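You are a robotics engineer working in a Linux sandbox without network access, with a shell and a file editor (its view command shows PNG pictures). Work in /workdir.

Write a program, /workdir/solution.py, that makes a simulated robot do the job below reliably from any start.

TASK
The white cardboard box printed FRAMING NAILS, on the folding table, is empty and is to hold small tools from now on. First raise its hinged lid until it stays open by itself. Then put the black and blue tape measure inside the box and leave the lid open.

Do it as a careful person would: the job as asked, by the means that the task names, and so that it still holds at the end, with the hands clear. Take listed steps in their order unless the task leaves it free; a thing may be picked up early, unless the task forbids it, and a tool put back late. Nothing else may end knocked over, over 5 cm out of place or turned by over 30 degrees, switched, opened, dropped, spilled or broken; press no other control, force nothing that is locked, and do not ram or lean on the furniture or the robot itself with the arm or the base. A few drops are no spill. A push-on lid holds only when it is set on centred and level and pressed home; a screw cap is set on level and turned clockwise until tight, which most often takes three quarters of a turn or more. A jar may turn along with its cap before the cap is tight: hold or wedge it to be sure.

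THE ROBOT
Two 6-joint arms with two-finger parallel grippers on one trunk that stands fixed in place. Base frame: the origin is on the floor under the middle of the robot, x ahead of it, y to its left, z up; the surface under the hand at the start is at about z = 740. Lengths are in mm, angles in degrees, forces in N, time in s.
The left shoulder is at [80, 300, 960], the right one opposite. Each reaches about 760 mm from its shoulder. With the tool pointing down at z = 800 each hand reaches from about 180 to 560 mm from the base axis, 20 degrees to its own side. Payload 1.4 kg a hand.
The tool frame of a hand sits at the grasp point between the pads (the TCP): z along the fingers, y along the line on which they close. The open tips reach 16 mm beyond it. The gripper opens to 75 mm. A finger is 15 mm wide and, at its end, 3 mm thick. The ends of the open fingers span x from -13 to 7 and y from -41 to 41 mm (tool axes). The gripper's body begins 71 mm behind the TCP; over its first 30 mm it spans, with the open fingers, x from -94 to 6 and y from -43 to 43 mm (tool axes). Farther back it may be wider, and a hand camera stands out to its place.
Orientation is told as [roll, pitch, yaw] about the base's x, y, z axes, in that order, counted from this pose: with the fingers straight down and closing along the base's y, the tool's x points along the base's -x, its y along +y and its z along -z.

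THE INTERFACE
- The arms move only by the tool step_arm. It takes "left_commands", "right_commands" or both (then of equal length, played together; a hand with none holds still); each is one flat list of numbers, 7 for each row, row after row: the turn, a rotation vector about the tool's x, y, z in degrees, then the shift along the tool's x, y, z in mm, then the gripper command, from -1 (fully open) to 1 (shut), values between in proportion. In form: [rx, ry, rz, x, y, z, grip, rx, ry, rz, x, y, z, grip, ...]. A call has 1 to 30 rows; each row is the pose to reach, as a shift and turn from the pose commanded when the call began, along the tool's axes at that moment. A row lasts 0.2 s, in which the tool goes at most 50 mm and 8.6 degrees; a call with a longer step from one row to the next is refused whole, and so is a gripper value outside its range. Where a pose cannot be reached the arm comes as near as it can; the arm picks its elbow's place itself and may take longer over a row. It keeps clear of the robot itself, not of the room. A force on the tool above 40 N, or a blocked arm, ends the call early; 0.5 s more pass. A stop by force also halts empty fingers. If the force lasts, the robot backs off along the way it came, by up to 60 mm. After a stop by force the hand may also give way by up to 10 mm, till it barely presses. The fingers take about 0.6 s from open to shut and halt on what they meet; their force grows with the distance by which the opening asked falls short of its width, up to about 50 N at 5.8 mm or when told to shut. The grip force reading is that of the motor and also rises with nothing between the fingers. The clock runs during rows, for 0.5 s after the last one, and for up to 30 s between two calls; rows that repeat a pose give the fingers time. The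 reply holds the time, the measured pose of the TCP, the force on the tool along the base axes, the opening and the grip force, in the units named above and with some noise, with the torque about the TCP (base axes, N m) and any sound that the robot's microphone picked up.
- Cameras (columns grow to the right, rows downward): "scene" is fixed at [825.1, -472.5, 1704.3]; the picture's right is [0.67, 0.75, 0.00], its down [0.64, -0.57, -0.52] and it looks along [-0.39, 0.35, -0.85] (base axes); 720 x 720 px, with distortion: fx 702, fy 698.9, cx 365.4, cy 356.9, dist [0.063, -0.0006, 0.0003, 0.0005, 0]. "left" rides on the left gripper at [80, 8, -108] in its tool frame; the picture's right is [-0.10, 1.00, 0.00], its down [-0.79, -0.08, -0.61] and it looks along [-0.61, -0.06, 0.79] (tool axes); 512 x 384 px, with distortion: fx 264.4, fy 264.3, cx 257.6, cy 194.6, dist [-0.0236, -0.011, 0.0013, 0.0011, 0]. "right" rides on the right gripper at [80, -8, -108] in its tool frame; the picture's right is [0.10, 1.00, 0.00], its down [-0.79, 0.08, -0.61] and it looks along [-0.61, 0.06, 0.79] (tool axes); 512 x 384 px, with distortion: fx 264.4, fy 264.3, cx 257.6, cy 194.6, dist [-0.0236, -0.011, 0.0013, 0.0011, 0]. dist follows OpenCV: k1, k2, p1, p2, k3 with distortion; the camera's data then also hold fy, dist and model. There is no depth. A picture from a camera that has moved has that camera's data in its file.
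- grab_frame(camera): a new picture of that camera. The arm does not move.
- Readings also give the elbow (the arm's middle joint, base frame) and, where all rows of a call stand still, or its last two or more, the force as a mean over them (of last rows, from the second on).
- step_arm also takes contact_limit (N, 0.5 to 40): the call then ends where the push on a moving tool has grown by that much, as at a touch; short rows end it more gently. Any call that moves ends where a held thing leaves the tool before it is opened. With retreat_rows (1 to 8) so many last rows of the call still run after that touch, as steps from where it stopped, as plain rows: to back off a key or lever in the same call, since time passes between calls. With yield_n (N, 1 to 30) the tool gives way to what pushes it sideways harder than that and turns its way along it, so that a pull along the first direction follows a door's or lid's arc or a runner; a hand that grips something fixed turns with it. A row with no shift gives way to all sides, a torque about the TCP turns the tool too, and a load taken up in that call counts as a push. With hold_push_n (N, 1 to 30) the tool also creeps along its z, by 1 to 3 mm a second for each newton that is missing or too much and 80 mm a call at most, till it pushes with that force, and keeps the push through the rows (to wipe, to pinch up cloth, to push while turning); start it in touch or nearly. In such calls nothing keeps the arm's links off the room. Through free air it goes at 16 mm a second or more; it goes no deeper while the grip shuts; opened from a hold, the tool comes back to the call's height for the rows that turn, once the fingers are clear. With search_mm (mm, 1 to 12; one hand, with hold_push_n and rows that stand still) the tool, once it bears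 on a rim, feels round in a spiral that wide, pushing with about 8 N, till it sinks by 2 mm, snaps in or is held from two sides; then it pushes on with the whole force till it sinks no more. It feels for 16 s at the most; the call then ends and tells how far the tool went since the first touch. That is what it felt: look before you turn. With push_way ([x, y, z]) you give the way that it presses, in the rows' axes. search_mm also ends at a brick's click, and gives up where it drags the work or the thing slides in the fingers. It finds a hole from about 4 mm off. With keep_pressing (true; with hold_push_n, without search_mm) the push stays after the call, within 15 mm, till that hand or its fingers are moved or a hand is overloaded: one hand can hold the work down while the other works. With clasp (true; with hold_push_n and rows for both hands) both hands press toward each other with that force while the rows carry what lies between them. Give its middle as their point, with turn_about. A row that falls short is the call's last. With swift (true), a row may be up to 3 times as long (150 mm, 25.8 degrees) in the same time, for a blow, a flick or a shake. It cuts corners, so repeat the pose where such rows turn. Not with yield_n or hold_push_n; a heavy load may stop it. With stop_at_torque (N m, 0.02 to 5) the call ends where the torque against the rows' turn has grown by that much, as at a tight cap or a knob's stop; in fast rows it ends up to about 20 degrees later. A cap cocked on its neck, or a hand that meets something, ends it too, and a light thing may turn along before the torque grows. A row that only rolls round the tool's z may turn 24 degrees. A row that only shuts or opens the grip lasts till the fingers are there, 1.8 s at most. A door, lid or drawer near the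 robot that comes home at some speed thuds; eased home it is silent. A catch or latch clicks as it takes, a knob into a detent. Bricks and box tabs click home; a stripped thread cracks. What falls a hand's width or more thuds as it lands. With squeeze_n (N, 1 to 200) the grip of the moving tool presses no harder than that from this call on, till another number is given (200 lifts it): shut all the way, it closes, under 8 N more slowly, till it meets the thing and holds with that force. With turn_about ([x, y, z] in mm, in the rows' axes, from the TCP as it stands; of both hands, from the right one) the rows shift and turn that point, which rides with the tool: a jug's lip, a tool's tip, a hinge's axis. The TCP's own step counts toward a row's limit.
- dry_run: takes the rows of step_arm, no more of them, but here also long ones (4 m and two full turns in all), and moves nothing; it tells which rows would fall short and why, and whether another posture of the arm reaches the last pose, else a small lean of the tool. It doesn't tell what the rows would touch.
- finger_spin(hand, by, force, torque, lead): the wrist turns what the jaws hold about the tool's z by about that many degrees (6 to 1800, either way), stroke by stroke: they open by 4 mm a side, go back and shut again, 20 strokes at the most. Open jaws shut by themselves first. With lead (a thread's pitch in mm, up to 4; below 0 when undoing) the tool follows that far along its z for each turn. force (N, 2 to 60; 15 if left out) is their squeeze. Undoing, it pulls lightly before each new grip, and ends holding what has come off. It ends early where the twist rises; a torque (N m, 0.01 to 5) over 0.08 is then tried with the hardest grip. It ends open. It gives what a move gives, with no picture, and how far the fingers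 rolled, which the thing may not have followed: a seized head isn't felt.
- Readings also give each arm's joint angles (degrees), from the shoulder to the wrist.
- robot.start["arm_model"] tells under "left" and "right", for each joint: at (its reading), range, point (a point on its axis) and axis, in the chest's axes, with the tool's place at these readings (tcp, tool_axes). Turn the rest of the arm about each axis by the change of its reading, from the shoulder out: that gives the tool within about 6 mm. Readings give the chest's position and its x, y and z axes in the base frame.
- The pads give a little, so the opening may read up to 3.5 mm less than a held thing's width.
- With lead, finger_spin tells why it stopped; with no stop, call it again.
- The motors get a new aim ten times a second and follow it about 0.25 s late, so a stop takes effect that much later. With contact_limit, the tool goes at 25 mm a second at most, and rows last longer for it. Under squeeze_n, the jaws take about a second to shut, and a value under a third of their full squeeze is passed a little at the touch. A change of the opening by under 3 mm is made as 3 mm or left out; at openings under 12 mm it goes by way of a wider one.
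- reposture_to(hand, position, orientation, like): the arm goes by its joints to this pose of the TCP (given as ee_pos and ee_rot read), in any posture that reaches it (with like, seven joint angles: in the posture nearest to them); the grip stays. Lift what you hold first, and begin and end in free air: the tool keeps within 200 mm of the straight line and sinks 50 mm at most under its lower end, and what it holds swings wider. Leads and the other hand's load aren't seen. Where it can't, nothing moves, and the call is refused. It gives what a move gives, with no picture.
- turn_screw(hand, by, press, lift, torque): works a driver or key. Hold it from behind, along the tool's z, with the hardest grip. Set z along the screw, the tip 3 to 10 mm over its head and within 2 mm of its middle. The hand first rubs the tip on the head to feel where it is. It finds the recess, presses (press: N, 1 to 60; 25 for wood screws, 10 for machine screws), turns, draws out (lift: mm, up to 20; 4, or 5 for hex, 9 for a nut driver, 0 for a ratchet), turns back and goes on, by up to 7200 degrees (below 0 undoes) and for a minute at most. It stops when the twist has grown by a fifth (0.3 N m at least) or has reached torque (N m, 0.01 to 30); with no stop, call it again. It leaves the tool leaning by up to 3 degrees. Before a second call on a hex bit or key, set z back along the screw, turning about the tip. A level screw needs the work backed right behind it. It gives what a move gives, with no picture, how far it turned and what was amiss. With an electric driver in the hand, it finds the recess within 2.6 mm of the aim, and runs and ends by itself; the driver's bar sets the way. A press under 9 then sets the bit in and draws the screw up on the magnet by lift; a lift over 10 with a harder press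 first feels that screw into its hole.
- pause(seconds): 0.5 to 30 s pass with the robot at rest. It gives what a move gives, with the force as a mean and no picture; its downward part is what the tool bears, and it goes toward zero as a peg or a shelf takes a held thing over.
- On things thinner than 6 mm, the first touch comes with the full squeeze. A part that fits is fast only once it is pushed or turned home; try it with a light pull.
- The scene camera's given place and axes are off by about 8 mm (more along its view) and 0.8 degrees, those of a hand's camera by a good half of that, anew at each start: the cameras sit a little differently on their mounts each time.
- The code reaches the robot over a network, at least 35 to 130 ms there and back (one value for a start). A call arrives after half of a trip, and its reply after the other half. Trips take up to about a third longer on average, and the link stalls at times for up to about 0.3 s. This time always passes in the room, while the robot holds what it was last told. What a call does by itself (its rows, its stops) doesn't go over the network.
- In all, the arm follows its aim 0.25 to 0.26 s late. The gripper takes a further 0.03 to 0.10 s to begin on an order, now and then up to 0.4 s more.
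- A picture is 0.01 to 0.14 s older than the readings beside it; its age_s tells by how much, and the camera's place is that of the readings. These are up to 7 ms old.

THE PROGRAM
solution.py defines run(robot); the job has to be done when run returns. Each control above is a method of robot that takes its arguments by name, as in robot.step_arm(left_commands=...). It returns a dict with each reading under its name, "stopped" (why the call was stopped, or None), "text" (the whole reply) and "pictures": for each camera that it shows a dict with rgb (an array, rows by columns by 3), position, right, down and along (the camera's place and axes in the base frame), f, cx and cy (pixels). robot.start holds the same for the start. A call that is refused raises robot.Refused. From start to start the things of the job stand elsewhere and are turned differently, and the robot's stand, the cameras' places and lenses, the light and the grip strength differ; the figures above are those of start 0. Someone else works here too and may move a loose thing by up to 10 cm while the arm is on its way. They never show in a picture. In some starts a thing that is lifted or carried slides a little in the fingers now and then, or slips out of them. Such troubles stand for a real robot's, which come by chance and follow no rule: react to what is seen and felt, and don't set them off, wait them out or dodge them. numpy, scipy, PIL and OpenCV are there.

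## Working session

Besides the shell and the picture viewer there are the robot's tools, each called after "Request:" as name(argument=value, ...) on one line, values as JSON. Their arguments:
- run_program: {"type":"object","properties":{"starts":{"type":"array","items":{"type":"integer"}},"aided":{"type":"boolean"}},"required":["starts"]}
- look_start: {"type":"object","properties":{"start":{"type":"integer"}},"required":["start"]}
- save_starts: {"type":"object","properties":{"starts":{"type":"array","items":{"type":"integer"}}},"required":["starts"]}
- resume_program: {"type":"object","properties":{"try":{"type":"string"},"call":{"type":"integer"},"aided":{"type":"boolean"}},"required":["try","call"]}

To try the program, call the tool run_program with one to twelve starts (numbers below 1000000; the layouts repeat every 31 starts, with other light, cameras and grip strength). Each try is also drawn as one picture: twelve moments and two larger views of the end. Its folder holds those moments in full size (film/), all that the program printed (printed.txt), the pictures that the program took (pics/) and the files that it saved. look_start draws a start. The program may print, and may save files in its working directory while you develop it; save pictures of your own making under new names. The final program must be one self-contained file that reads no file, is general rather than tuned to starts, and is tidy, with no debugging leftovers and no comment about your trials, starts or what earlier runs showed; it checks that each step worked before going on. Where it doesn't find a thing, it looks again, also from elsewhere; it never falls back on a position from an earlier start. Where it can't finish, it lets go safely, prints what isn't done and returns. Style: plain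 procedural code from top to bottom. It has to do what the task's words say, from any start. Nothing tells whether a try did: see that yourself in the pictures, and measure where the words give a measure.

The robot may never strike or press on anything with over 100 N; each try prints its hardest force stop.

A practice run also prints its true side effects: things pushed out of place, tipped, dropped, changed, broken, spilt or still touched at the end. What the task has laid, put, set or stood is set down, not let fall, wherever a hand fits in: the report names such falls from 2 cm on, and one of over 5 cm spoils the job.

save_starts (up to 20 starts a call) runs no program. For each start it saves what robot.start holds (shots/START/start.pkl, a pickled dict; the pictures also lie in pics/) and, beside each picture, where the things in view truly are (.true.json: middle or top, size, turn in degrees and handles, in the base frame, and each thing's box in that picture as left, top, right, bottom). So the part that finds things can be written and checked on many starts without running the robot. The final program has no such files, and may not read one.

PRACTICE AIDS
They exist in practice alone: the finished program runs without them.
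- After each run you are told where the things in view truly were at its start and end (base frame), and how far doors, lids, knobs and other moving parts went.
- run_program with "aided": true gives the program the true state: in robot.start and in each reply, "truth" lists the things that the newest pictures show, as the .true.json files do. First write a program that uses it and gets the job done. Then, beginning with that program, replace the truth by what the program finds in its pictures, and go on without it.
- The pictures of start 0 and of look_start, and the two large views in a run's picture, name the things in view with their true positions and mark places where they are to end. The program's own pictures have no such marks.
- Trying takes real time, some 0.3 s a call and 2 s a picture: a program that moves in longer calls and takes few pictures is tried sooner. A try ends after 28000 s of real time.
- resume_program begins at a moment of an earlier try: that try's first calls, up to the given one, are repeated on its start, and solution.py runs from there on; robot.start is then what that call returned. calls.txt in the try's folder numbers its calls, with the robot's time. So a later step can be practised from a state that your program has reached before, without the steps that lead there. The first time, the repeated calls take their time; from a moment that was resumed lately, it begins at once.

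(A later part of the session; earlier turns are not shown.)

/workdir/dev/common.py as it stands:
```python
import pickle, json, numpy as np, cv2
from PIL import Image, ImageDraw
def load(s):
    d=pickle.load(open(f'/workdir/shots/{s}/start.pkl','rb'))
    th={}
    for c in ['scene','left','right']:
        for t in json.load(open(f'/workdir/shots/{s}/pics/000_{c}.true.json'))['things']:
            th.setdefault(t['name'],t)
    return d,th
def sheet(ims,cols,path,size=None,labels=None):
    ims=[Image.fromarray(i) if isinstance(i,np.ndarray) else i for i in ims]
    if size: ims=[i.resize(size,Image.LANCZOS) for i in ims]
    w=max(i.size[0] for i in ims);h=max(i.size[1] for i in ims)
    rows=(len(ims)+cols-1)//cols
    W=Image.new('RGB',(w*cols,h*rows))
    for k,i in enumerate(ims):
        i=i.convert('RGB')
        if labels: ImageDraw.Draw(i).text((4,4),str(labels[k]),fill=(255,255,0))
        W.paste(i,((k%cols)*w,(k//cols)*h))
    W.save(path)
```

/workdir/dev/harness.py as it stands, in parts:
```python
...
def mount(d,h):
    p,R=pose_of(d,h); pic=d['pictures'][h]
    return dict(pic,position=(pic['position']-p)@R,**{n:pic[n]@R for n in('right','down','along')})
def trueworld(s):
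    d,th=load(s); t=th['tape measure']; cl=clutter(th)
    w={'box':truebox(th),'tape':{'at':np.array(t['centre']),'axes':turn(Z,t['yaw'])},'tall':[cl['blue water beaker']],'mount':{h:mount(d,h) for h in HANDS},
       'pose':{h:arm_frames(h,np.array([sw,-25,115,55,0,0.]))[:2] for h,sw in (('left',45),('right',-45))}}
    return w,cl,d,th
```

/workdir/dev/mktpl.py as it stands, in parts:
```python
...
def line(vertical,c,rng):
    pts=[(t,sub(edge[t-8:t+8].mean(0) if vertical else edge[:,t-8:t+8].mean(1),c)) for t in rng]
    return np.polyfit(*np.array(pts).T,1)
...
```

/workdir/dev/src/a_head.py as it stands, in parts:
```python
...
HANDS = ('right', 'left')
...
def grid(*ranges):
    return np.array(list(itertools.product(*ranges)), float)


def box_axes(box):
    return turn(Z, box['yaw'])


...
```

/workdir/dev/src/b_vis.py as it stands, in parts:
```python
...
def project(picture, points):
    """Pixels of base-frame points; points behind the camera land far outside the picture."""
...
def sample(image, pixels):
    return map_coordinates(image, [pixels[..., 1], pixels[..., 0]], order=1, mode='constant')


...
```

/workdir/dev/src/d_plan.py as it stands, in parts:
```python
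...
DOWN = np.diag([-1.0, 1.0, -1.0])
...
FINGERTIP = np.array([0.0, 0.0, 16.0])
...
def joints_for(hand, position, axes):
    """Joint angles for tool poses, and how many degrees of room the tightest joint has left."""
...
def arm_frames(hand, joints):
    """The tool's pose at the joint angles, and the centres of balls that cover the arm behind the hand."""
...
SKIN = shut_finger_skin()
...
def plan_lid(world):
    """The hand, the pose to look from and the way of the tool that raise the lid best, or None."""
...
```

Request:
run_program(starts=[6,23,2])

```text
start 6: the program ran to its end; ended at 74 s after 55 calls; force stops 0; side effects: none; picture: runs/008_start6/film.png
truly, at the start (base frame, mm): framing nail box lid middle [540.0, -157.0, 826.0], turned to -0.0 degrees (shut 0.0, open 125.0); tape measure middle [390.0, 203.0, 773.0], turned 49.0 degrees; hammer middle [565.0, 170.0, 756.0], turned 94.0 degrees; framing nail box middle [539.0, -156.0, 782.0], turned 49.0 degrees; battery charger middle [375.0, 520.0, 779.0], turned 98.0 degrees; blue water beaker middle [675.0, 190.0, 870.0], turned 90.0 degrees; battery pack middle [539.0, 553.0, 766.0], turned 110.0 degrees; black tool case lid middle [618.0, -605.0, 933.0], turned to -0.0 degrees (shut 0.0, open 115.0); black tool case middle [615.0, -605.0, 832.0], turned 87.0 degrees; ear defenders middle [690.0, 500.0, 781.0], turned 170.0 degrees
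truly, at the end (base frame, mm): framing nail box lid middle [540.0, -157.0, 826.0], turned to -0.0 degrees (shut 0.0, open 125.0); tape measure middle [390.0, 203.0, 773.0], turned 49.0 degrees; blue water beaker middle [675.0, 190.0, 870.0], turned 90.0 degrees; hammer middle [565.0, 170.0, 756.0], turned 94.0 degrees
truly, parts that move: framing nail box lid turns from 0 (shut) to 125 (open) degrees: -0 at the start, -0 to -0 on the way, -0 at the end; black tool case lid turns from 0 (shut) to 115 (open) degrees: -0 at the start, -0 to -0 on the way, -0 at the end

start 23: the program ran to its end; ended at 76 s after 55 calls; force stops 0; side effects: none; picture: runs/008_start23/film.png
truly, at the start (base frame, mm): framing nail box lid middle [585.0, -124.0, 826.0], turned to -0.0 degrees (shut 0.0, open 125.0); tape measure middle [436.0, 313.0, 773.0], turned -82.0 degrees; hammer middle [565.0, 270.0, 756.0], turned 94.0 degrees; blue water beaker middle [675.0, 290.0, 870.0], turned 90.0 degrees; framing nail box middle [584.0, -125.0, 782.0], turned 142.0 degrees; black tool case lid middle [618.0, -505.0, 933.0], turned to -0.0 degrees (shut 0.0, open 115.0); black tool case middle [615.0, -505.0, 832.0], turned 87.0 degrees; battery charger middle [375.0, 620.0, 779.0], turned 98.0 degrees; battery pack middle [539.0, 653.0, 766.0], turned 110.0 degrees; spirit level middle [750.0, -500.0, 854.0], turned 91.0 degrees; level rest block middle [750.0, -505.0, 784.0], turned 91.0 degrees
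truly, at the end (base frame, mm): framing nail box lid middle [585.0, -124.0, 826.0], turned to -0.0 degrees (shut 0.0, open 125.0); tape measure middle [436.0, 313.0, 773.0], turned -82.0 degrees; blue water beaker middle [675.0, 290.0, 870.0], turned 90.0 degrees; hammer middle [565.0, 270.0, 756.0], turned 94.0 degrees
truly, parts that move: framing nail box lid turns from 0 (shut) to 125 (open) degrees: -0 at the start, -0 to -0 on the way, -0 at the end; black tool case lid turns from 0 (shut) to 115 (open) degrees: -0 at the start, -0 to -0 on the way, -0 at the end; lag screw case lid turns from 0 (shut) to 115 (open) degrees: -0 at the start, -0 to -0 on the way, -0 at the end; cordless drill chuck turns from 0 (shut) to 360 (open) degrees: 0 at the start, 0 to 0 on the way, 0 at the end

start 2: the program ran to its end; ended at 77 s after 55 calls; force stops 0; side effects: none; picture: runs/008_start2/film.png
truly, at the start (base frame, mm): framing nail box lid middle [463.0, -206.0, 826.0], turned to -0.0 degrees (shut 0.0, open 125.0); tape measure middle [447.0, 116.0, 773.0], turned -150.0 degrees; framing nail box middle [465.0, -206.0, 782.0], turned -81.0 degrees; hammer middle [565.0, 170.0, 756.0], turned 94.0 degrees; battery charger middle [375.0, 520.0, 779.0], turned 98.0 degrees; blue water beaker middle [675.0, 190.0, 870.0], turned 90.0 degrees; battery pack middle [539.0, 553.0, 766.0], turned 110.0 degrees; black tool case lid middle [618.0, -605.0, 933.0], turned to -0.0 degrees (shut 0.0, open 115.0); black tool case middle [615.0, -605.0, 832.0], turned 87.0 degrees; ear defenders middle [690.0, 500.0, 781.0], turned 170.0 degrees
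truly, at the end (base frame, mm): framing nail box lid middle [463.0, -206.0, 826.0], turned to -0.0 degrees (shut 0.0, open 125.0); tape measure middle [447.0, 116.0, 773.0], turned -150.0 degrees; blue water beaker middle [675.0, 190.0, 870.0], turned 90.0 degrees; hammer middle [565.0, 170.0, 756.0], turned 94.0 degrees
truly, parts that move: framing nail box lid turns from 0 (shut) to 125 (open) degrees: -0 at the start, -0 to -0 on the way, -0 at the end; black tool case lid turns from 0 (shut) to 115 (open) degrees: -0 at the start, -0 to -0 on the way, -0 at the end
```

```bash
cd /workdir/dev; cat > z.py <<'E'
from harness import *
np.set_printoptions(precision=2,suppress=True,linewidth=160)
import matplotlib; matplotlib.use('Agg'); import matplotlib.pyplot as plt
fig,ax=plt.subplots(6,6,figsize=(18,13))
for i,s in enumerate((6,23,2)):
    L=pickle.load(open(f'/workdir/runs/008_start{s}/fric.pkl','rb'))['log']
    for j,h in enumerate(HANDS):
        q=np.array([l[1][h] for l in L]); m=np.array([l[2][h] for l in L]); ik=np.array([joints_for(h,*l[3][h])[0] for l in L])
        if i==0: print((m-ik)[::8])
        dq=np.diff(q,axis=0); e=(ik-q)[1:]
        pe=np.array([l[3][h][0] for l in L])-arm_frames(h,q)[0]
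        print(s,h,'pos err mean',pe.mean(0),'std',pe.std(0))
        for k in range(6):
            ax[2*i+j,k].scatter(np.clip(dq[:,k],-12,12),e[:,k],c=np.arange(len(dq))//14,s=12); ax[2*i+j,k].grid()
plt.tight_layout(); plt.savefig('z.png',dpi=80)
E
python z.py
```

```text
Traceback (most recent call last):
  File "/workdir/dev/z.py", line 3, in <module>
    import matplotlib; matplotlib.use('Agg'); import matplotlib.pyplot as plt
    ^^^^^^^^^^^^^^^^^
ModuleNotFoundError: No module named 'matplotlib'
```

```bash
cd /workdir/dev; cat > z.py <<'E'
from harness import *
np.set_printoptions(precision=2,suppress=True,linewidth=160)
W=np.full((6*170,6*270,3),255,np.uint8)
for i,s in enumerate((6,23,2)):
    L=pickle.load(open(f'/workdir/runs/008_start{s}/fric.pkl','rb'))['log']
    for j,h in enumerate(HANDS):
        q=np.array([l[1][h] for l in L]); m=np.array([l[2][h] for l in L]); ik=np.array([joints_for(h,*l[3][h])[0] for l in L])
        if i==0 and j==0: print((m-ik)[::8])
        dq=np.diff(q,axis=0); e=(ik-q)[1:]
        pe=np.array([l[3][h][0] for l in L])-arm_frames(h,q)[0]
        print(s,h,'pos err mean',pe.mean(0),'std',pe.std(0))
        big=np.abs(dq)>2
        up=np.array([e[big[:,k]&(dq[:,k]>0),k].mean() for k in range(6)]); dn=np.array([e[big[:,k]&(dq[:,k]<0),k].mean() for k in range(6)])
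        print('  d',(dn-up)/2,'mid',(dn+up)/2)
        for k in range(6):
            x0,y0=270*k+135,170*(2*i+j)+85
            cv2.line(W,(x0-125,y0),(x0+125,y0),(0,0,0));cv2.line(W,(x0,y0-80),(x0,y0+80),(0,0,0))
            for t in (-1,1): cv2.line(W,(x0-125,y0+40*t),(x0+125,y0+40*t),(210,210,210))
            for n in range(len(dq)):
                cv2.circle(W,(int(x0+10*np.clip(dq[n,k],-12,12)),int(y0-40*e[n,k])),3,[(255,0,0),(0,160,0),(0,0,255)][min(max(n-1,0)//14,2)],-1)
Image.fromarray(W).save('z.png')
E
python z.py
```

```text
Traceback (most recent call last):
  File "/workdir/dev/z.py", line 8, in <module>
    if i==0 and j==0: print((m-ik)[::8])
                             ~^~~
ValueError: operands could not be broadcast together with shapes (44,7) (44,6) 
```

View /workdir/dev/z.png

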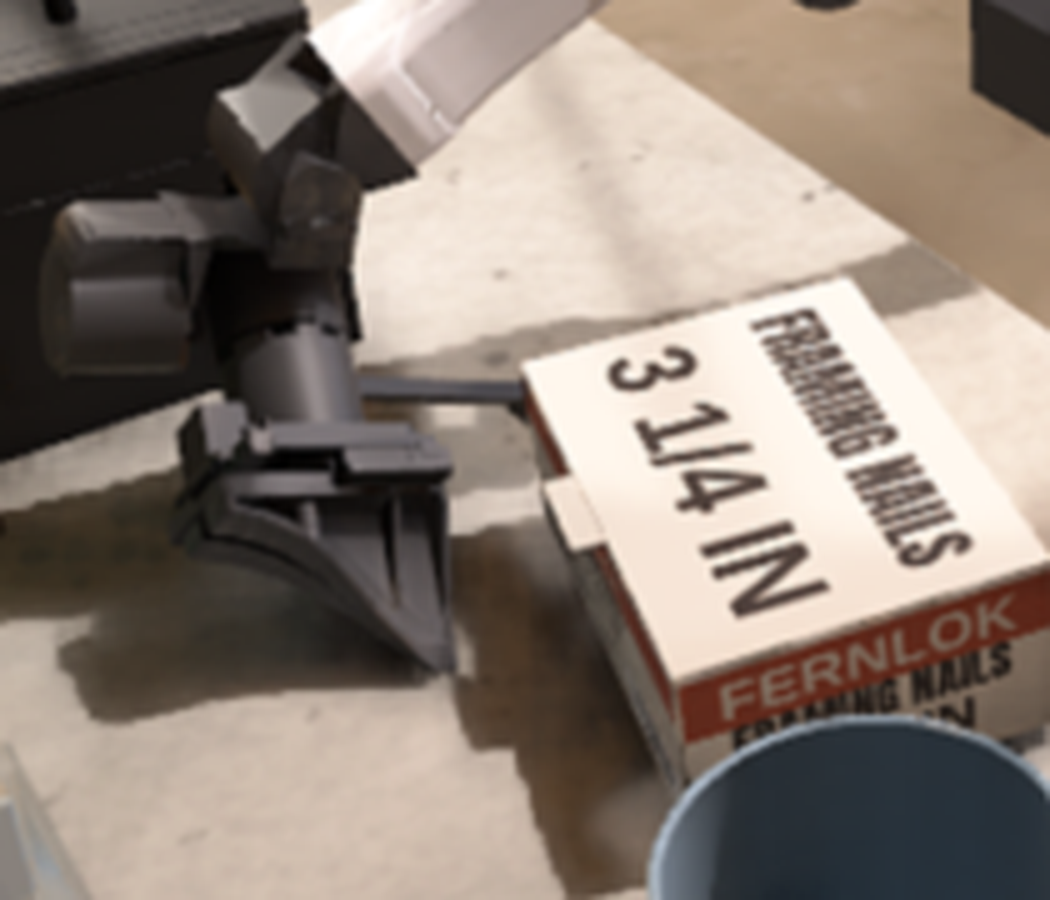

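```bash
cd /workdir/dev; sed -i '/print((m-ik)/d' z.py; python z.py
```

```text
6 right pos err mean [-2.78 -2.55 -7.34] std [1.91 1.58 3.37]
  d [0.13 0.53 1.08 0.59 0.37 0.21] mid [-0.9  -1.28  3.01 -2.09  1.01  0.25]
6 left pos err mean [-3.53  2.02 -6.01] std [2.23 1.31 3.17]
  d [0.07 0.8  0.9  0.74 0.38 0.38] mid [ 0.56 -1.6   3.4  -2.02 -0.63 -0.02]
23 right pos err mean [-3.11 -2.78 -6.52] std [1.83 1.53 3.64]
  d [0.16 0.56 1.03 0.67 0.41 0.27] mid [-0.9  -1.5   3.06 -2.51  1.11  0.18]
23 left pos err mean [-3.02 -3.48 -4.91] std [2.08 2.04 3.25]
  d [0.26 0.72 0.66 0.5  0.28 0.37] mid [-0.29 -1.52  2.99 -1.63 -0.18  0.36]
2 right pos err mean [-2.07 -2.77 -7.87] std [2.16 1.4  3.25]
  d [0.13 0.52 1.07 0.55 0.38 0.28] mid [-0.84 -0.86  2.18 -1.26  0.83  0.17]
2 left pos err mean [-1.32 -3.66 -1.33] std [2.09 1.8  3.11]
  d [0.2  0.47 0.36 0.38 0.2  0.38] mid [-0.37 -0.29  0.43  0.07 -0.19  0.36]
```

View /workdir/dev/z.png

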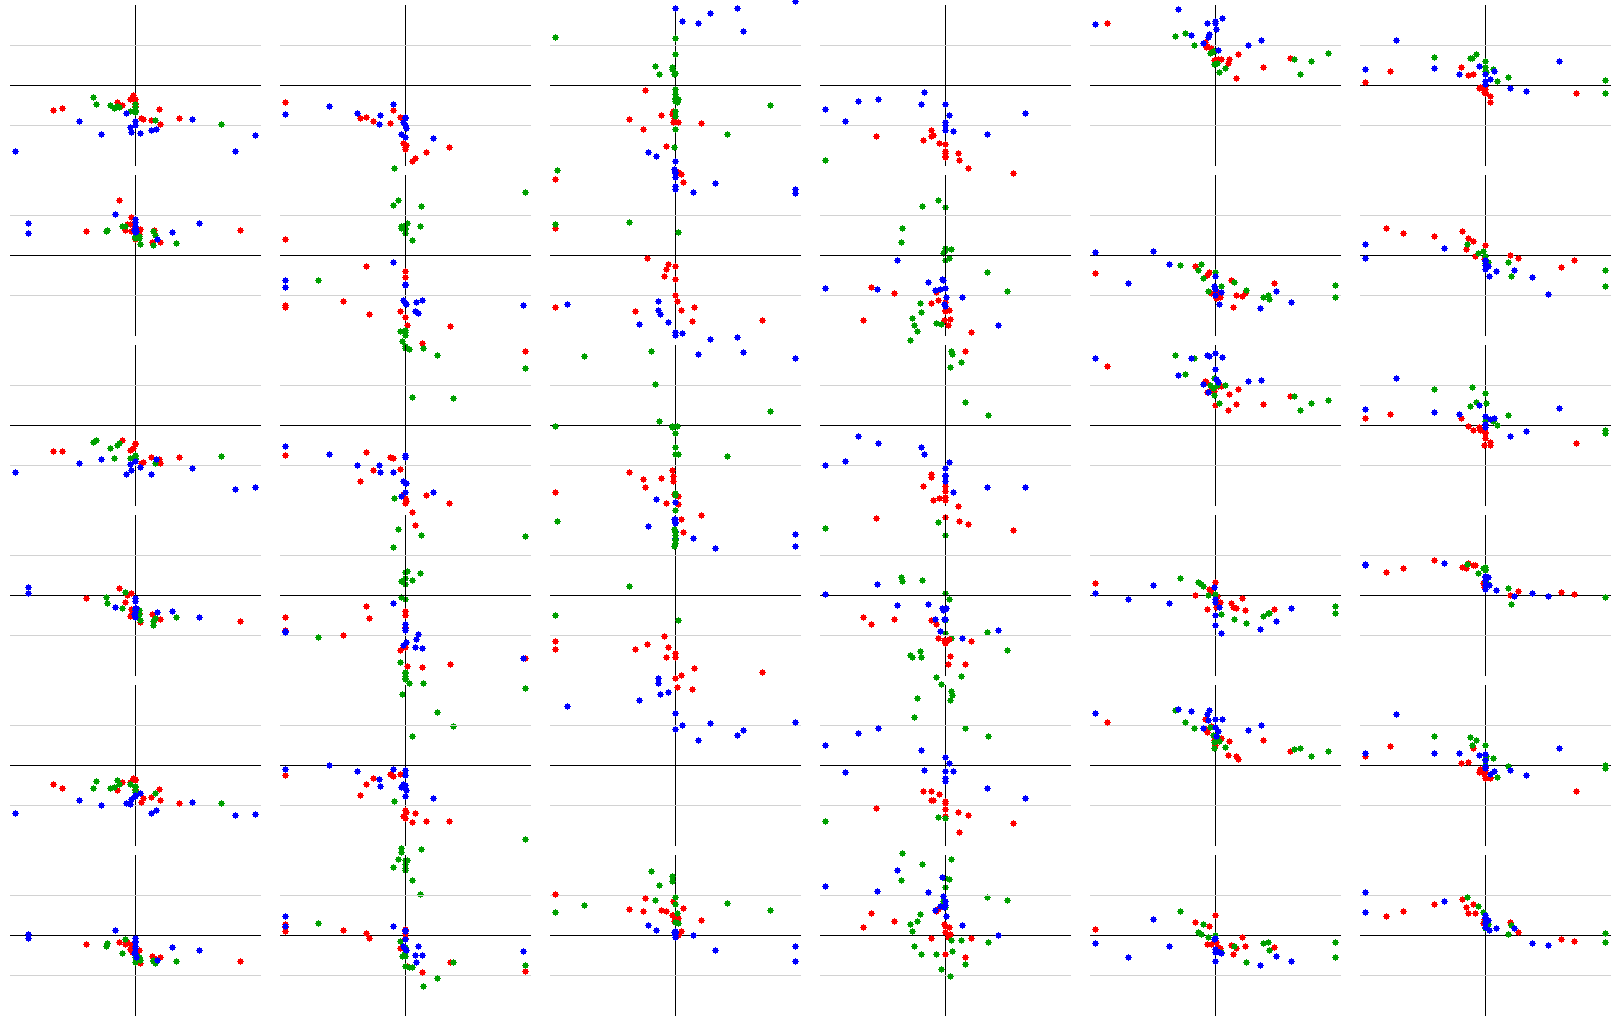

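```bash
cd /workdir/dev; cat > z.py <<'E'
from harness import *
np.set_printoptions(precision=1,suppress=True,linewidth=160)
w,cl,d,th=trueworld(23); box=w['box']; B=box_axes(box)
plan=plan_lid(w); h=plan['hand']
q,room=joints_for(h,box['at']+plan['places']@B.T,np.repeat((B@plan['axes'])[None],len(plan['places']),0))
print(np.c_[plan['angles'],q,room])
for j in d['arm_model']['left']['joints'] if 'joints' in d['arm_model']['left'] else [d['arm_model']['left']]: print(j)
ims=[]
for s in (6,23,2):
    P=pickle.load(open(f'/workdir/runs/008_start{s}/fric.pkl','rb'))['pics']
    for h,(p,R),op,pic in P[:4]:
        im=pic['rgb'].copy()
        im=cv2.resize(((im/255.)**0.6*255).astype(np.uint8),None,fx=2,fy=2,interpolation=cv2.INTER_CUBIC)
        if op<5:
            pts=np.vstack([SKIN[::3]+FINGERTIP]); 
        else: pts=np.array([[x,sg*y,16] for x in (-13,7) for y in (37.5,41) for sg in (1,-1)])
        for u,v in project(pic,p+pts@R.T): cv2.circle(im,(int(2*u),int(2*v)),1,(0,255,0),-1)
        ims.append(im[240:560,300:740]); print(s,h,op)
sheet(ims,4,'z.png')
E
python z.py
```

```text
[[  0.  -19.2  77.1  43.7   5.7 -32.6 -38.4   8.7]
 [  0.  -21.6  74.1  49.9   1.5 -30.6 -40.   12.7]
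 [  0.  -21.6  72.9  50.1   2.6 -30.6 -40.   12.8]
 [  8.5 -21.5  70.3  49.5   5.8 -30.8 -39.9  12.4]
 [ 17.  -21.7  67.7  48.7   9.1 -30.6 -40.   11.9]
 [ 25.5 -22.3  65.2  47.9  12.2 -30.1 -40.4  11.3]
 [ 34.  -23.5  62.6  47.6  14.7 -29.1 -41.2  11.2]
 [ 42.5 -25.1  60.3  48.   16.1 -27.8 -42.3  11.4]
 [ 51.  -27.2  58.2  48.5  17.1 -26.1 -43.6  11.7]
 [ 59.5 -29.4  56.5  49.   17.7 -24.2 -45.   12.1]
 [ 68.  -31.8  55.2  49.6  17.8 -22.2 -46.4  12.5]
 [ 76.5 -34.2  54.4  49.5  18.2 -20.1 -47.8  12.5]
 [ 85.  -36.7  53.9  49.3  18.5 -18.  -49.2  12.3]
 [ 93.5 -39.   53.9  49.2  18.2 -16.1 -50.4  12.2]
 [102.  -41.3  54.1  49.3  17.6 -14.2 -51.6  12.3]
 [110.5 -43.5  54.7  49.5  16.6 -12.3 -52.8  12.4]
 [119.  -45.5  55.6  49.8  15.2 -10.5 -53.9  12.6]
 [119.  -41.5  54.3  47.2  19.5 -14.  -51.7  10.9]]
{'at': [0.27, 26.69, 0.0, 93.14, 60.13, 90.35, -0.34], 'range': [[-148.0, 173.0], [-88.0, 118.0], [0.0, 0.0], [2.0, 175.0], [-88.0, 88.0], [2.0, 178.0], [-118.0, 118.0]], 'point': [[60.0, 300.0, -40.9], [80.0, 299.9, 0.0], [80.0, 299.9, 0.0], [198.6, 299.3, 235.9], [441.0, 298.2, 166.1], [480.5, 298.0, 92.1], [441.0, 298.4, 56.8]], 'axis': [[0.0, 0.0, -1.0], [0.0047, 1.0, 0.0], [0.0, 0.0, 0.0], [0.0047, 1.0, 0.0], [0.0047, 1.0, 0.0], [1.0, -0.0047, 0.0007], [-0.0008, -0.0061, 1.0]], 'slides': [False, False, False, False, False, False, False], 'tcp': [397.2, 299.7, -74.3], 'tool_axes': [[-0.9999, 0.0107, -0.0007], [0.0106, 0.9999, 0.0061], [0.0008, 0.0061, -1.0]]}
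6 right 75.1
6 left 75.1
6 right 0.0
6 left 0.0
23 right 75.0
23 left 75.0
23 right 0.0
23 left 0.0
2 right 75.1
2 left 75.1
2 right 0.0
2 left 0.0
```

View /workdir/dev/z.png

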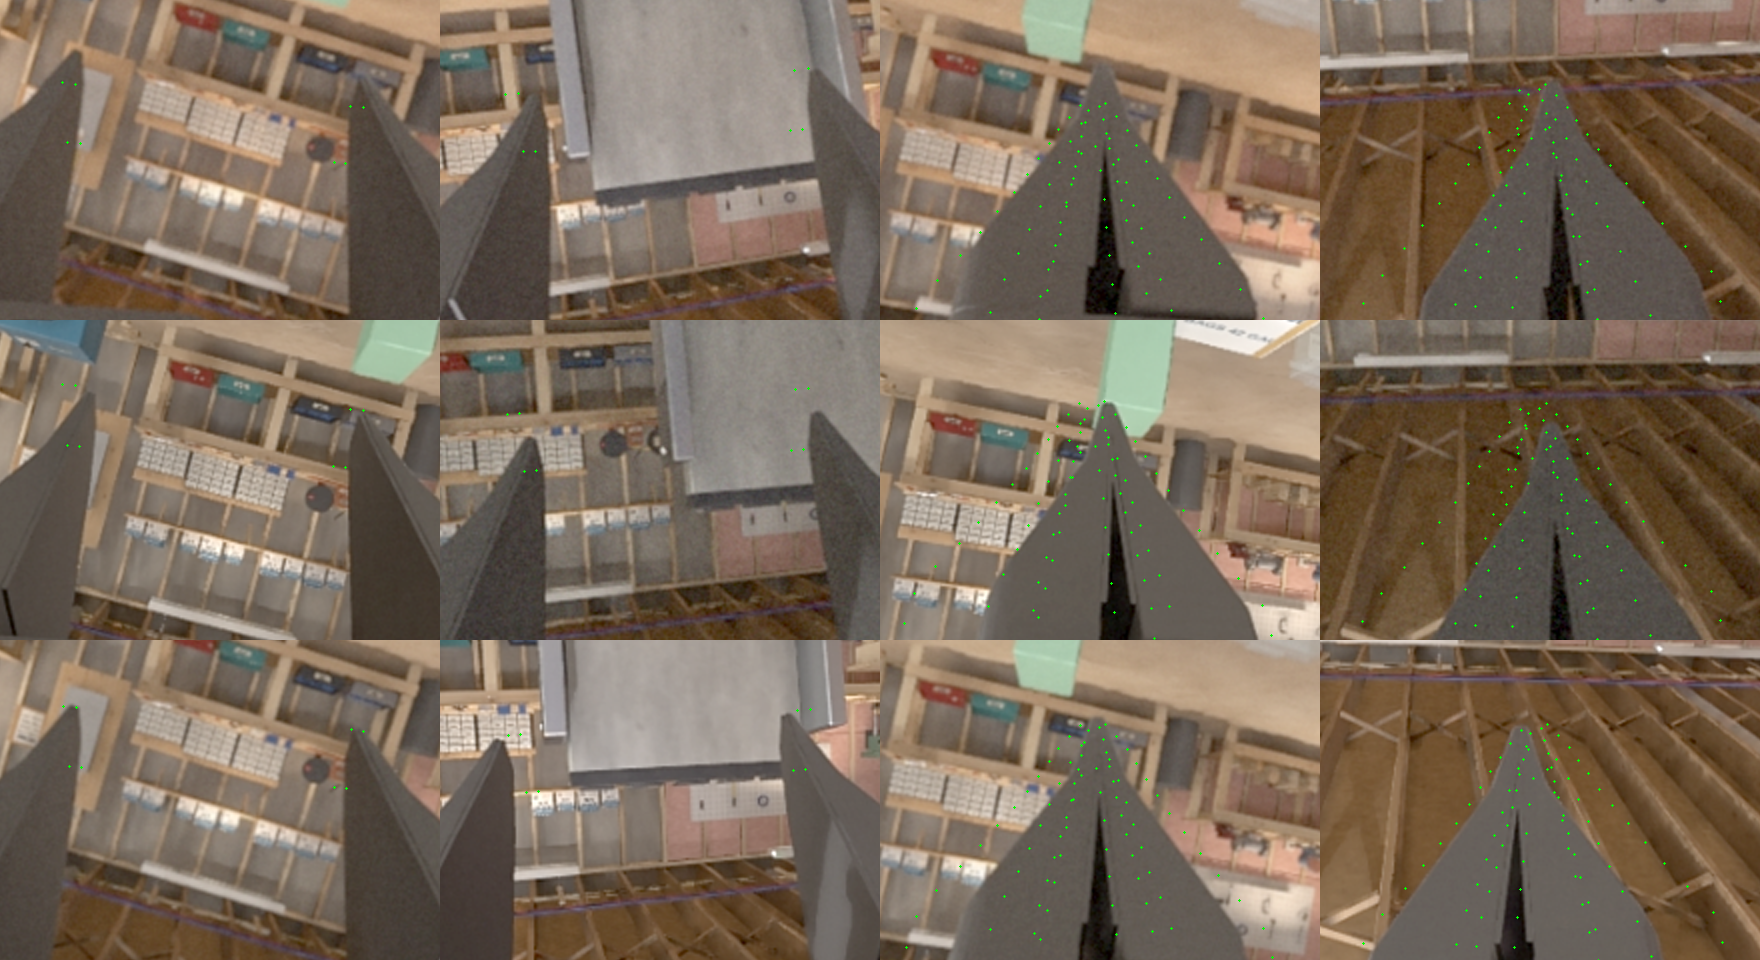

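```bash
cd /workdir/dev; cat > z.py <<'E'
from harness import *
np.set_printoptions(precision=2,suppress=True,linewidth=160)
for i,s in enumerate((6,23,2)):
    L=pickle.load(open(f'/workdir/runs/008_start{s}/fric.pkl','rb'))['log']
    for j,h in enumerate(HANDS):
        q=np.array([l[1][h] for l in L]); ik=np.array([joints_for(h,*l[3][h])[0] for l in L])
        out=[];res=[]
        cl=np.minimum(np.maximum(np.arange(len(q))-2,0)//14,2)
        A=np.c_[np.eye(3)[cl],q[:,1:4]-q[:,1:4].mean(0)]
        for k in range(6):
            best=(9,0)
            for d in np.arange(0,1.5,0.02):
                m=[q[0,k]]
                for c in q[1:,k]: m.append(np.clip(m[-1],c-d,c+d))
                y=(ik[:,k]-np.array(m))[2:]; r=y-A[2:]@np.linalg.lstsq(A[2:],y,rcond=None)[0]
                best=min(best,(r.std(),d))
            out.append(best[1]);res.append(best[0])
        print(s,h,np.array(out),np.array(res))
E
python z.py
```

```text
6 right [0.14 0.3  0.18 0.32 0.16 0.2 ] [0.16 0.24 0.44 0.36 0.23 0.16]
6 left [0.12 0.5  0.32 0.56 0.3  0.26] [0.13 0.35 0.53 0.29 0.21 0.16]
23 right [0.12 0.34 0.18 0.4  0.22 0.28] [0.15 0.37 0.7  0.43 0.28 0.13]
23 left [0.24 0.38 0.2  0.4  0.28 0.32] [0.13 0.25 0.39 0.35 0.2  0.12]
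2 right [0.14 0.38 0.2  0.28 0.24 0.32] [0.09 0.23 0.43 0.35 0.19 0.17]
2 left [0.16 0.38 0.16 0.28 0.24 0.3 ] [0.11 0.18 0.25 0.31 0.17 0.17]
```

```bash
cd /workdir/dev; cat > z.py <<'E'
from harness import *
np.set_printoptions(precision=2,suppress=True,linewidth=160)
W=np.full((6*170,6*270,3),255,np.uint8)
for i,s in enumerate((6,23,2)):
    L=pickle.load(open(f'/workdir/runs/008_start{s}/fric.pkl','rb'))['log']
    for j,h in enumerate(HANDS):
        q0=np.array([l[1][h] for l in L]); m=np.array([l[2][h] for l in L])[:,[0,1,3,4,5,6]]*[-1,1,1,1,1,1]-[0,0,0,0,90,0]
        ik=np.array([joints_for(h,*l[3][h])[0] for l in L])
        sg=np.sign([np.corrcoef(m[:,k],ik[:,k])[0,1] for k in range(6)]); m=m*sg
        P,R,_=arm_frames(h,q0); p0,R0=L[0][3][h]
        def cmd(x):
            G=Rotation.from_rotvec(x[3:6],degrees=True).as_matrix()@R0@DOWN.T
            return joints_for(h,p0+x[:3]+(P-P[0])@G.T,G@R)[0]
        def res(x):
            q=cmd(x); mm=[q[0]]
            for c in q[1:]: mm.append(np.clip(mm[-1],c-x[6:12],c+x[6:12]))
            return (m-np.array(mm)-x[12:18])[1:].ravel()
        x=least_squares(res,np.r_[np.zeros(6),np.full(6,.3),np.zeros(6)],loss='soft_l1',f_scale=0.15).x
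        print(s,h,'off',x[:6],'d',x[6:12],'bias',x[12:],'res',res(x).reshape(-1,6).std(0),'m-ik',(m-ik).std(0))
        q=cmd(x); dq=np.diff(q,axis=0); e=(m-q)[1:]
        for k in range(6):
            x0,y0=270*k+135,170*(2*i+j)+85
            cv2.line(W,(x0-125,y0),(x0+125,y0),(0,0,0));cv2.line(W,(x0,y0-80),(x0,y0+80),(0,0,0))
            for t in (-1,1): cv2.line(W,(x0-125,y0+60*t),(x0+125,y0+60*t),(210,210,210))
            for n in range(len(dq)):
                cv2.circle(W,(int(x0+20*np.clip(dq[n,k],-6,6)),int(y0-60*(e[n,k]-x[12+k]))),3,[(255,0,0),(0,160,0),(0,0,255)][min(max(n-1,0)//14,2)],-1)
Image.fromarray(W).save('z.png')
E
python z.py
```

```text
6 right off [-1.24  2.6   2.62 -0.1  -0.06  0.5 ] d [0.18 0.28 0.27 0.21 0.27 0.19] bias [-0.45  0.27  0.32 -0.38  0.    0.07] res [0.15 0.23 0.33 0.28 0.24 0.14] m-ik [0.05 0.13 0.29 0.19 0.08 0.05]
6 left off [ 2.45  4.14  0.25  0.05 -0.28  0.74] d [0.13 0.44 0.27 0.42 0.35 0.21] bias [-0.65  0.2  -0.31  0.52 -0.11  0.07] res [0.13 0.31 0.39 0.29 0.19 0.17] m-ik [0.05 0.08 0.16 0.1  0.07 0.04]
23 right off [ 0.09  0.13  1.07 -0.09  0.07  0.17] d [0.14 0.33 0.31 0.41 0.27 0.27] bias [-0.14 -0.13  0.29 -0.14  0.02  0.1 ] res [0.17 0.33 0.57 0.33 0.27 0.13] m-ik [0.05 0.12 0.25 0.16 0.06 0.03]
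23 left off [-0.24  1.08 -2.81  0.03  0.56  0.03] d [0.21 0.37 0.27 0.37 0.27 0.3 ] bias [ 0.11 -0.56 -0.    0.19 -0.21 -0.09] res [0.17 0.22 0.26 0.32 0.19 0.15] m-ik [0.04 0.08 0.17 0.12 0.08 0.04]
2 right off [ 0.1   2.26  2.3  -0.13 -0.08  0.42] d [0.14 0.38 0.39 0.31 0.24 0.25] bias [-0.51  0.1   0.18 -0.23  0.09  0.09] res [0.09 0.22 0.31 0.33 0.2  0.14] m-ik [0.06 0.14 0.34 0.2  0.08 0.04]
2 left off [ 2.    1.49 -1.5   0.1   0.15 -0.07] d [0.11 0.36 0.2  0.3  0.2  0.27] bias [ 0.01 -0.39  0.04  0.33  0.   -0.16] res [0.13 0.19 0.27 0.34 0.16 0.19] m-ik [0.05 0.1  0.21 0.12 0.08 0.04]
```

View /workdir/dev/z.png

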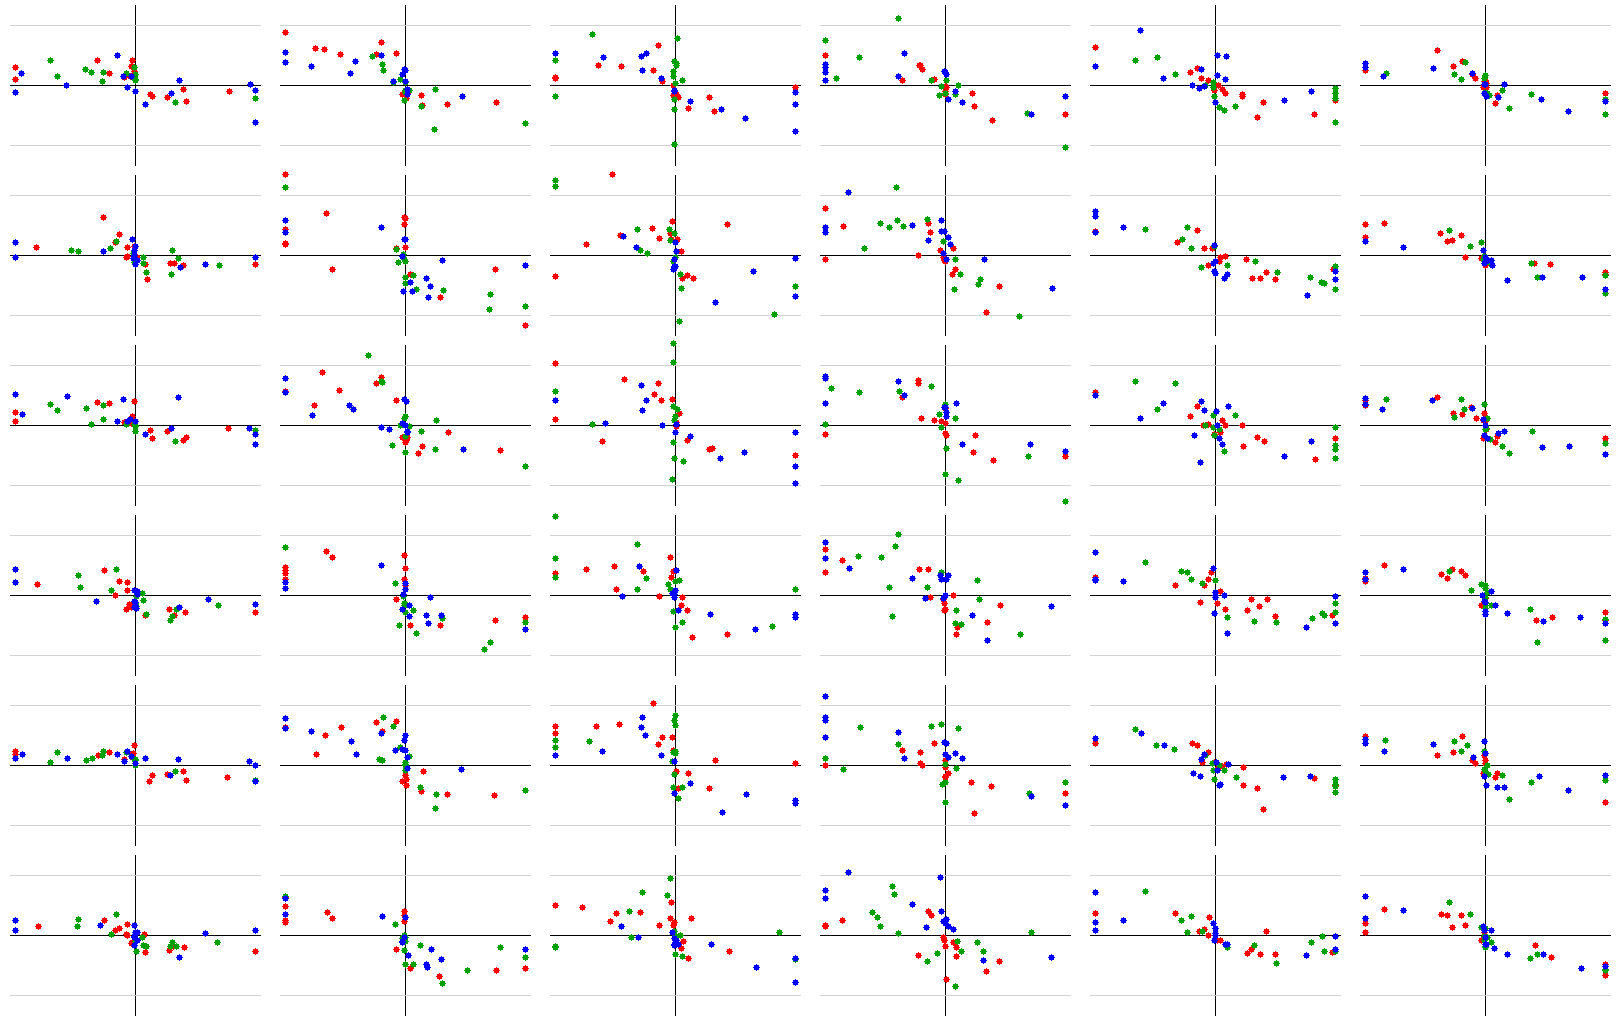

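```bash
cd /workdir/dev; cat > z.py <<'E'
from harness import *
np.set_printoptions(precision=1,suppress=True,linewidth=160)
ims=[]
for s in range(0,31,2):
    d,th=load(s)
    for h in HANDS:
        im=d['pictures'][h]['rgb']; ims.append(((im[130:290,130:390]/255.)**0.6*255).astype(np.uint8))
sheet(ims,6,'z.png')
E
python z.py
```

```text
(no output)
```

View /workdir/dev/z.png

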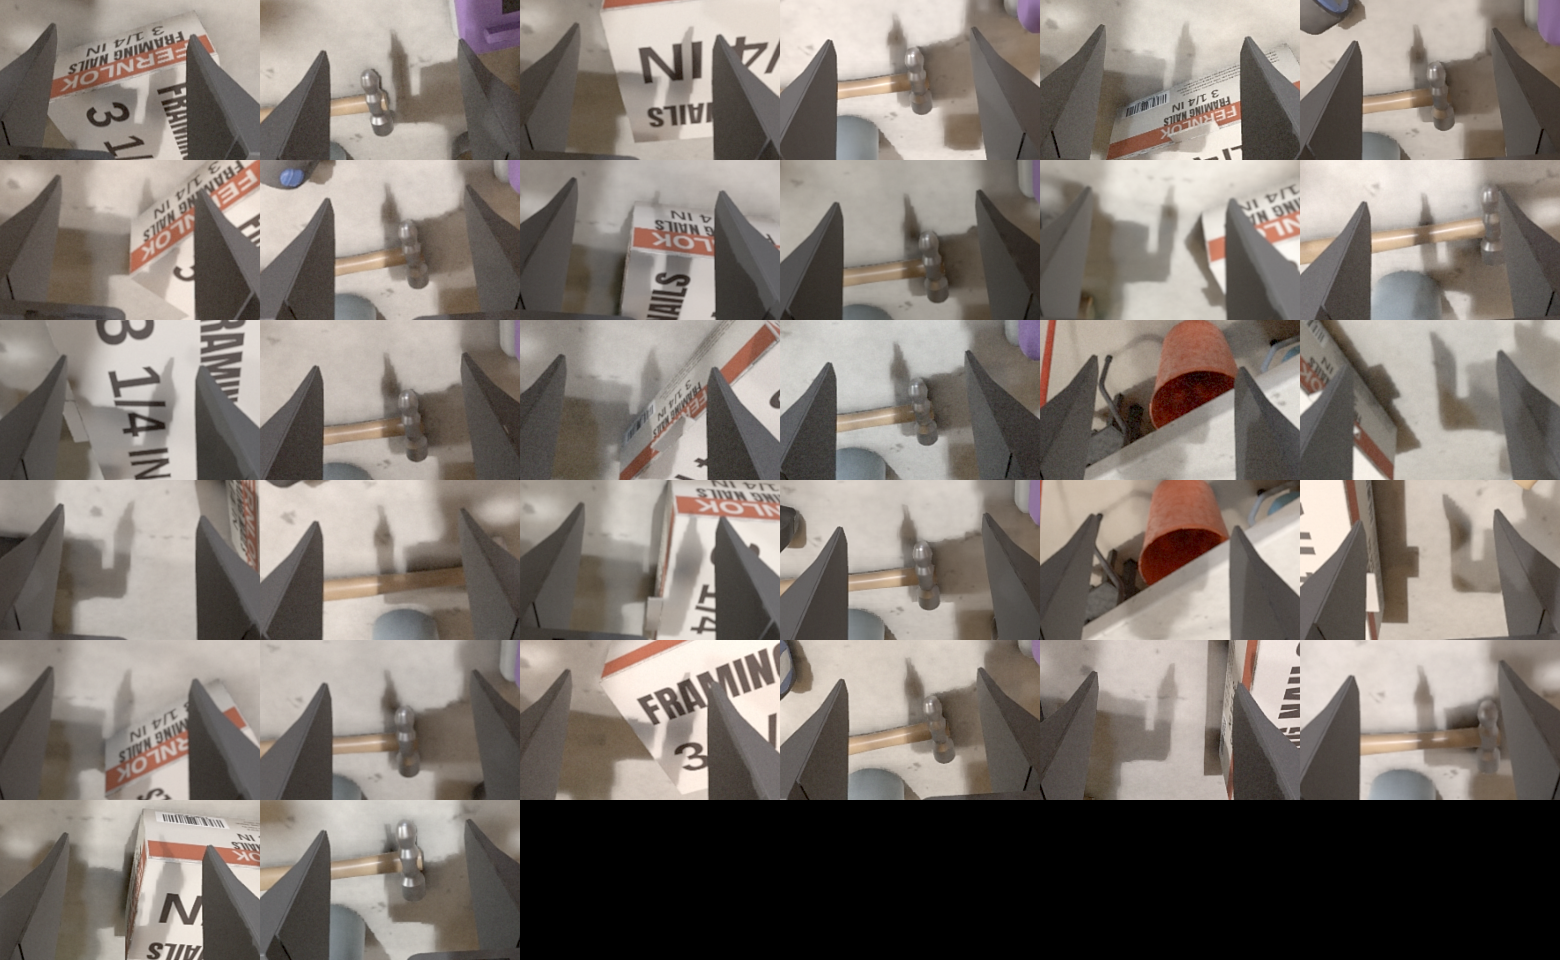

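```bash
cd /workdir/dev; cat > z.py <<'E'
from harness import *
np.set_printoptions(precision=1,suppress=True,linewidth=160)
def outline(x):
    return np.array([[x[0],37.5,-14],[x[1],37.5,0],[x[2],37.5,9],[x[3],37.5,16],[6,37.5,16],[6,37.5+x[4],16],[6,37.5+x[5],5],[6,37.5+x[6],-5],[6,37.5+x[7],-19]])
def prep(pic,blur):
    g=cv2.GaussianBlur(np.log(pic['rgb'][...,0].astype(np.float32)+8),(0,0),blur)
    return g
def score(cam,g,O,offs,gap):
    t=np.linspace(0,1,5)[1::2][:,None,None] if 0 else np.array([1/6,.5,5/6])[:,None,None]
    tot=0
    for sg in (1,-1):
        P=O*[1,sg,1]
        px=project(cam,P+offs[:,None,:]); a,b=px[:,:-1],px[:,1:]
        d=b-a; L=np.linalg.norm(d,axis=-1,keepdims=True); n=sg*np.stack([d[...,1],-d[...,0]],-1)/L
        for s in (1/6,.5,5/6):
            m=a+s*d
            tot=tot+(np.clip(sample(g,m+gap*n)-sample(g,m-gap*n),-0.2,0.6)).sum(-1)
    return tot/48
def fit(cam,O):
    offs=grid(*[np.arange(-14,15,2.)]*3)
    g=prep(cam,1.5); o=offs[score(cam,g,O,offs,2.5).argmax()]
    g=prep(cam,1.0)
    offs=o+grid(*[np.arange(-3,3.1,.5)]*3); sc=score(cam,g,O,offs,1.2)
    return offs[sc.argmax()],sc.max()
cams=[mount(load(s)[0],h) for s in range(31) for h in HANDS]
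x=np.array([-35,-20,-12,-4,2.5,6,10,16.])
for it in range(3):
    O=outline(x); F=[fit(c,O) for c in cams]; offs=np.array([f[0] for f in F]); sc=np.array([f[1] for f in F])
    print(x,'mean',offs.mean(0),'std',offs.std(0),'score',sc.min().round(2),sc.mean().round(3))
    G=[prep(c,1.0) for c in cams]
    x=minimize(lambda x:-sum(score(c,g,outline(x),o[None],1.2)[0] for c,g,o in list(zip(cams,G,offs))[::3]),x,method='Powell',options={'maxiter':2,'xtol':0.1}).x
print(x)
ims=[]
for k in np.argsort(sc)[:12]:
    c=cams[k]; im=cv2.resize(((c['rgb']/255.)**0.6*255).astype(np.uint8),None,fx=2,fy=2,interpolation=cv2.INTER_CUBIC)
    for sg in (1,-1): cv2.polylines(im,[(2*project(c,O*[1,sg,1]+offs[k])+.5).round().astype(np.int32)],False,(0,255,0))
    ims.append(im[260:560,290:740])
sheet(ims,4,'z.png')
E
time python z.py
```

```text
[-35.  -20.  -12.   -4.    2.5   6.   10.   16. ] mean [ 0.2  0.1 -3.5] std [3.5 3.1 4.7] score 0.17 0.305
[-28.2 -19.6 -12.   -3.8   2.9   5.    6.3  16.4] mean [ 0.3  0.2 -2.1] std [3.9 3.1 4.5] score 0.2 0.387
[-26.8 -18.4 -11.6   3.5   2.7   5.1   6.1  11. ] mean [ 0.6  0.1 -2.6] std [3.7 3.2 4.1] score 0.22 0.436
[-27.1 -17.7 -11.5   3.2   2.6   4.9   6.3  10.8]
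real	0m8.291s
user	0m7.921s
sys	0m0.432s
```

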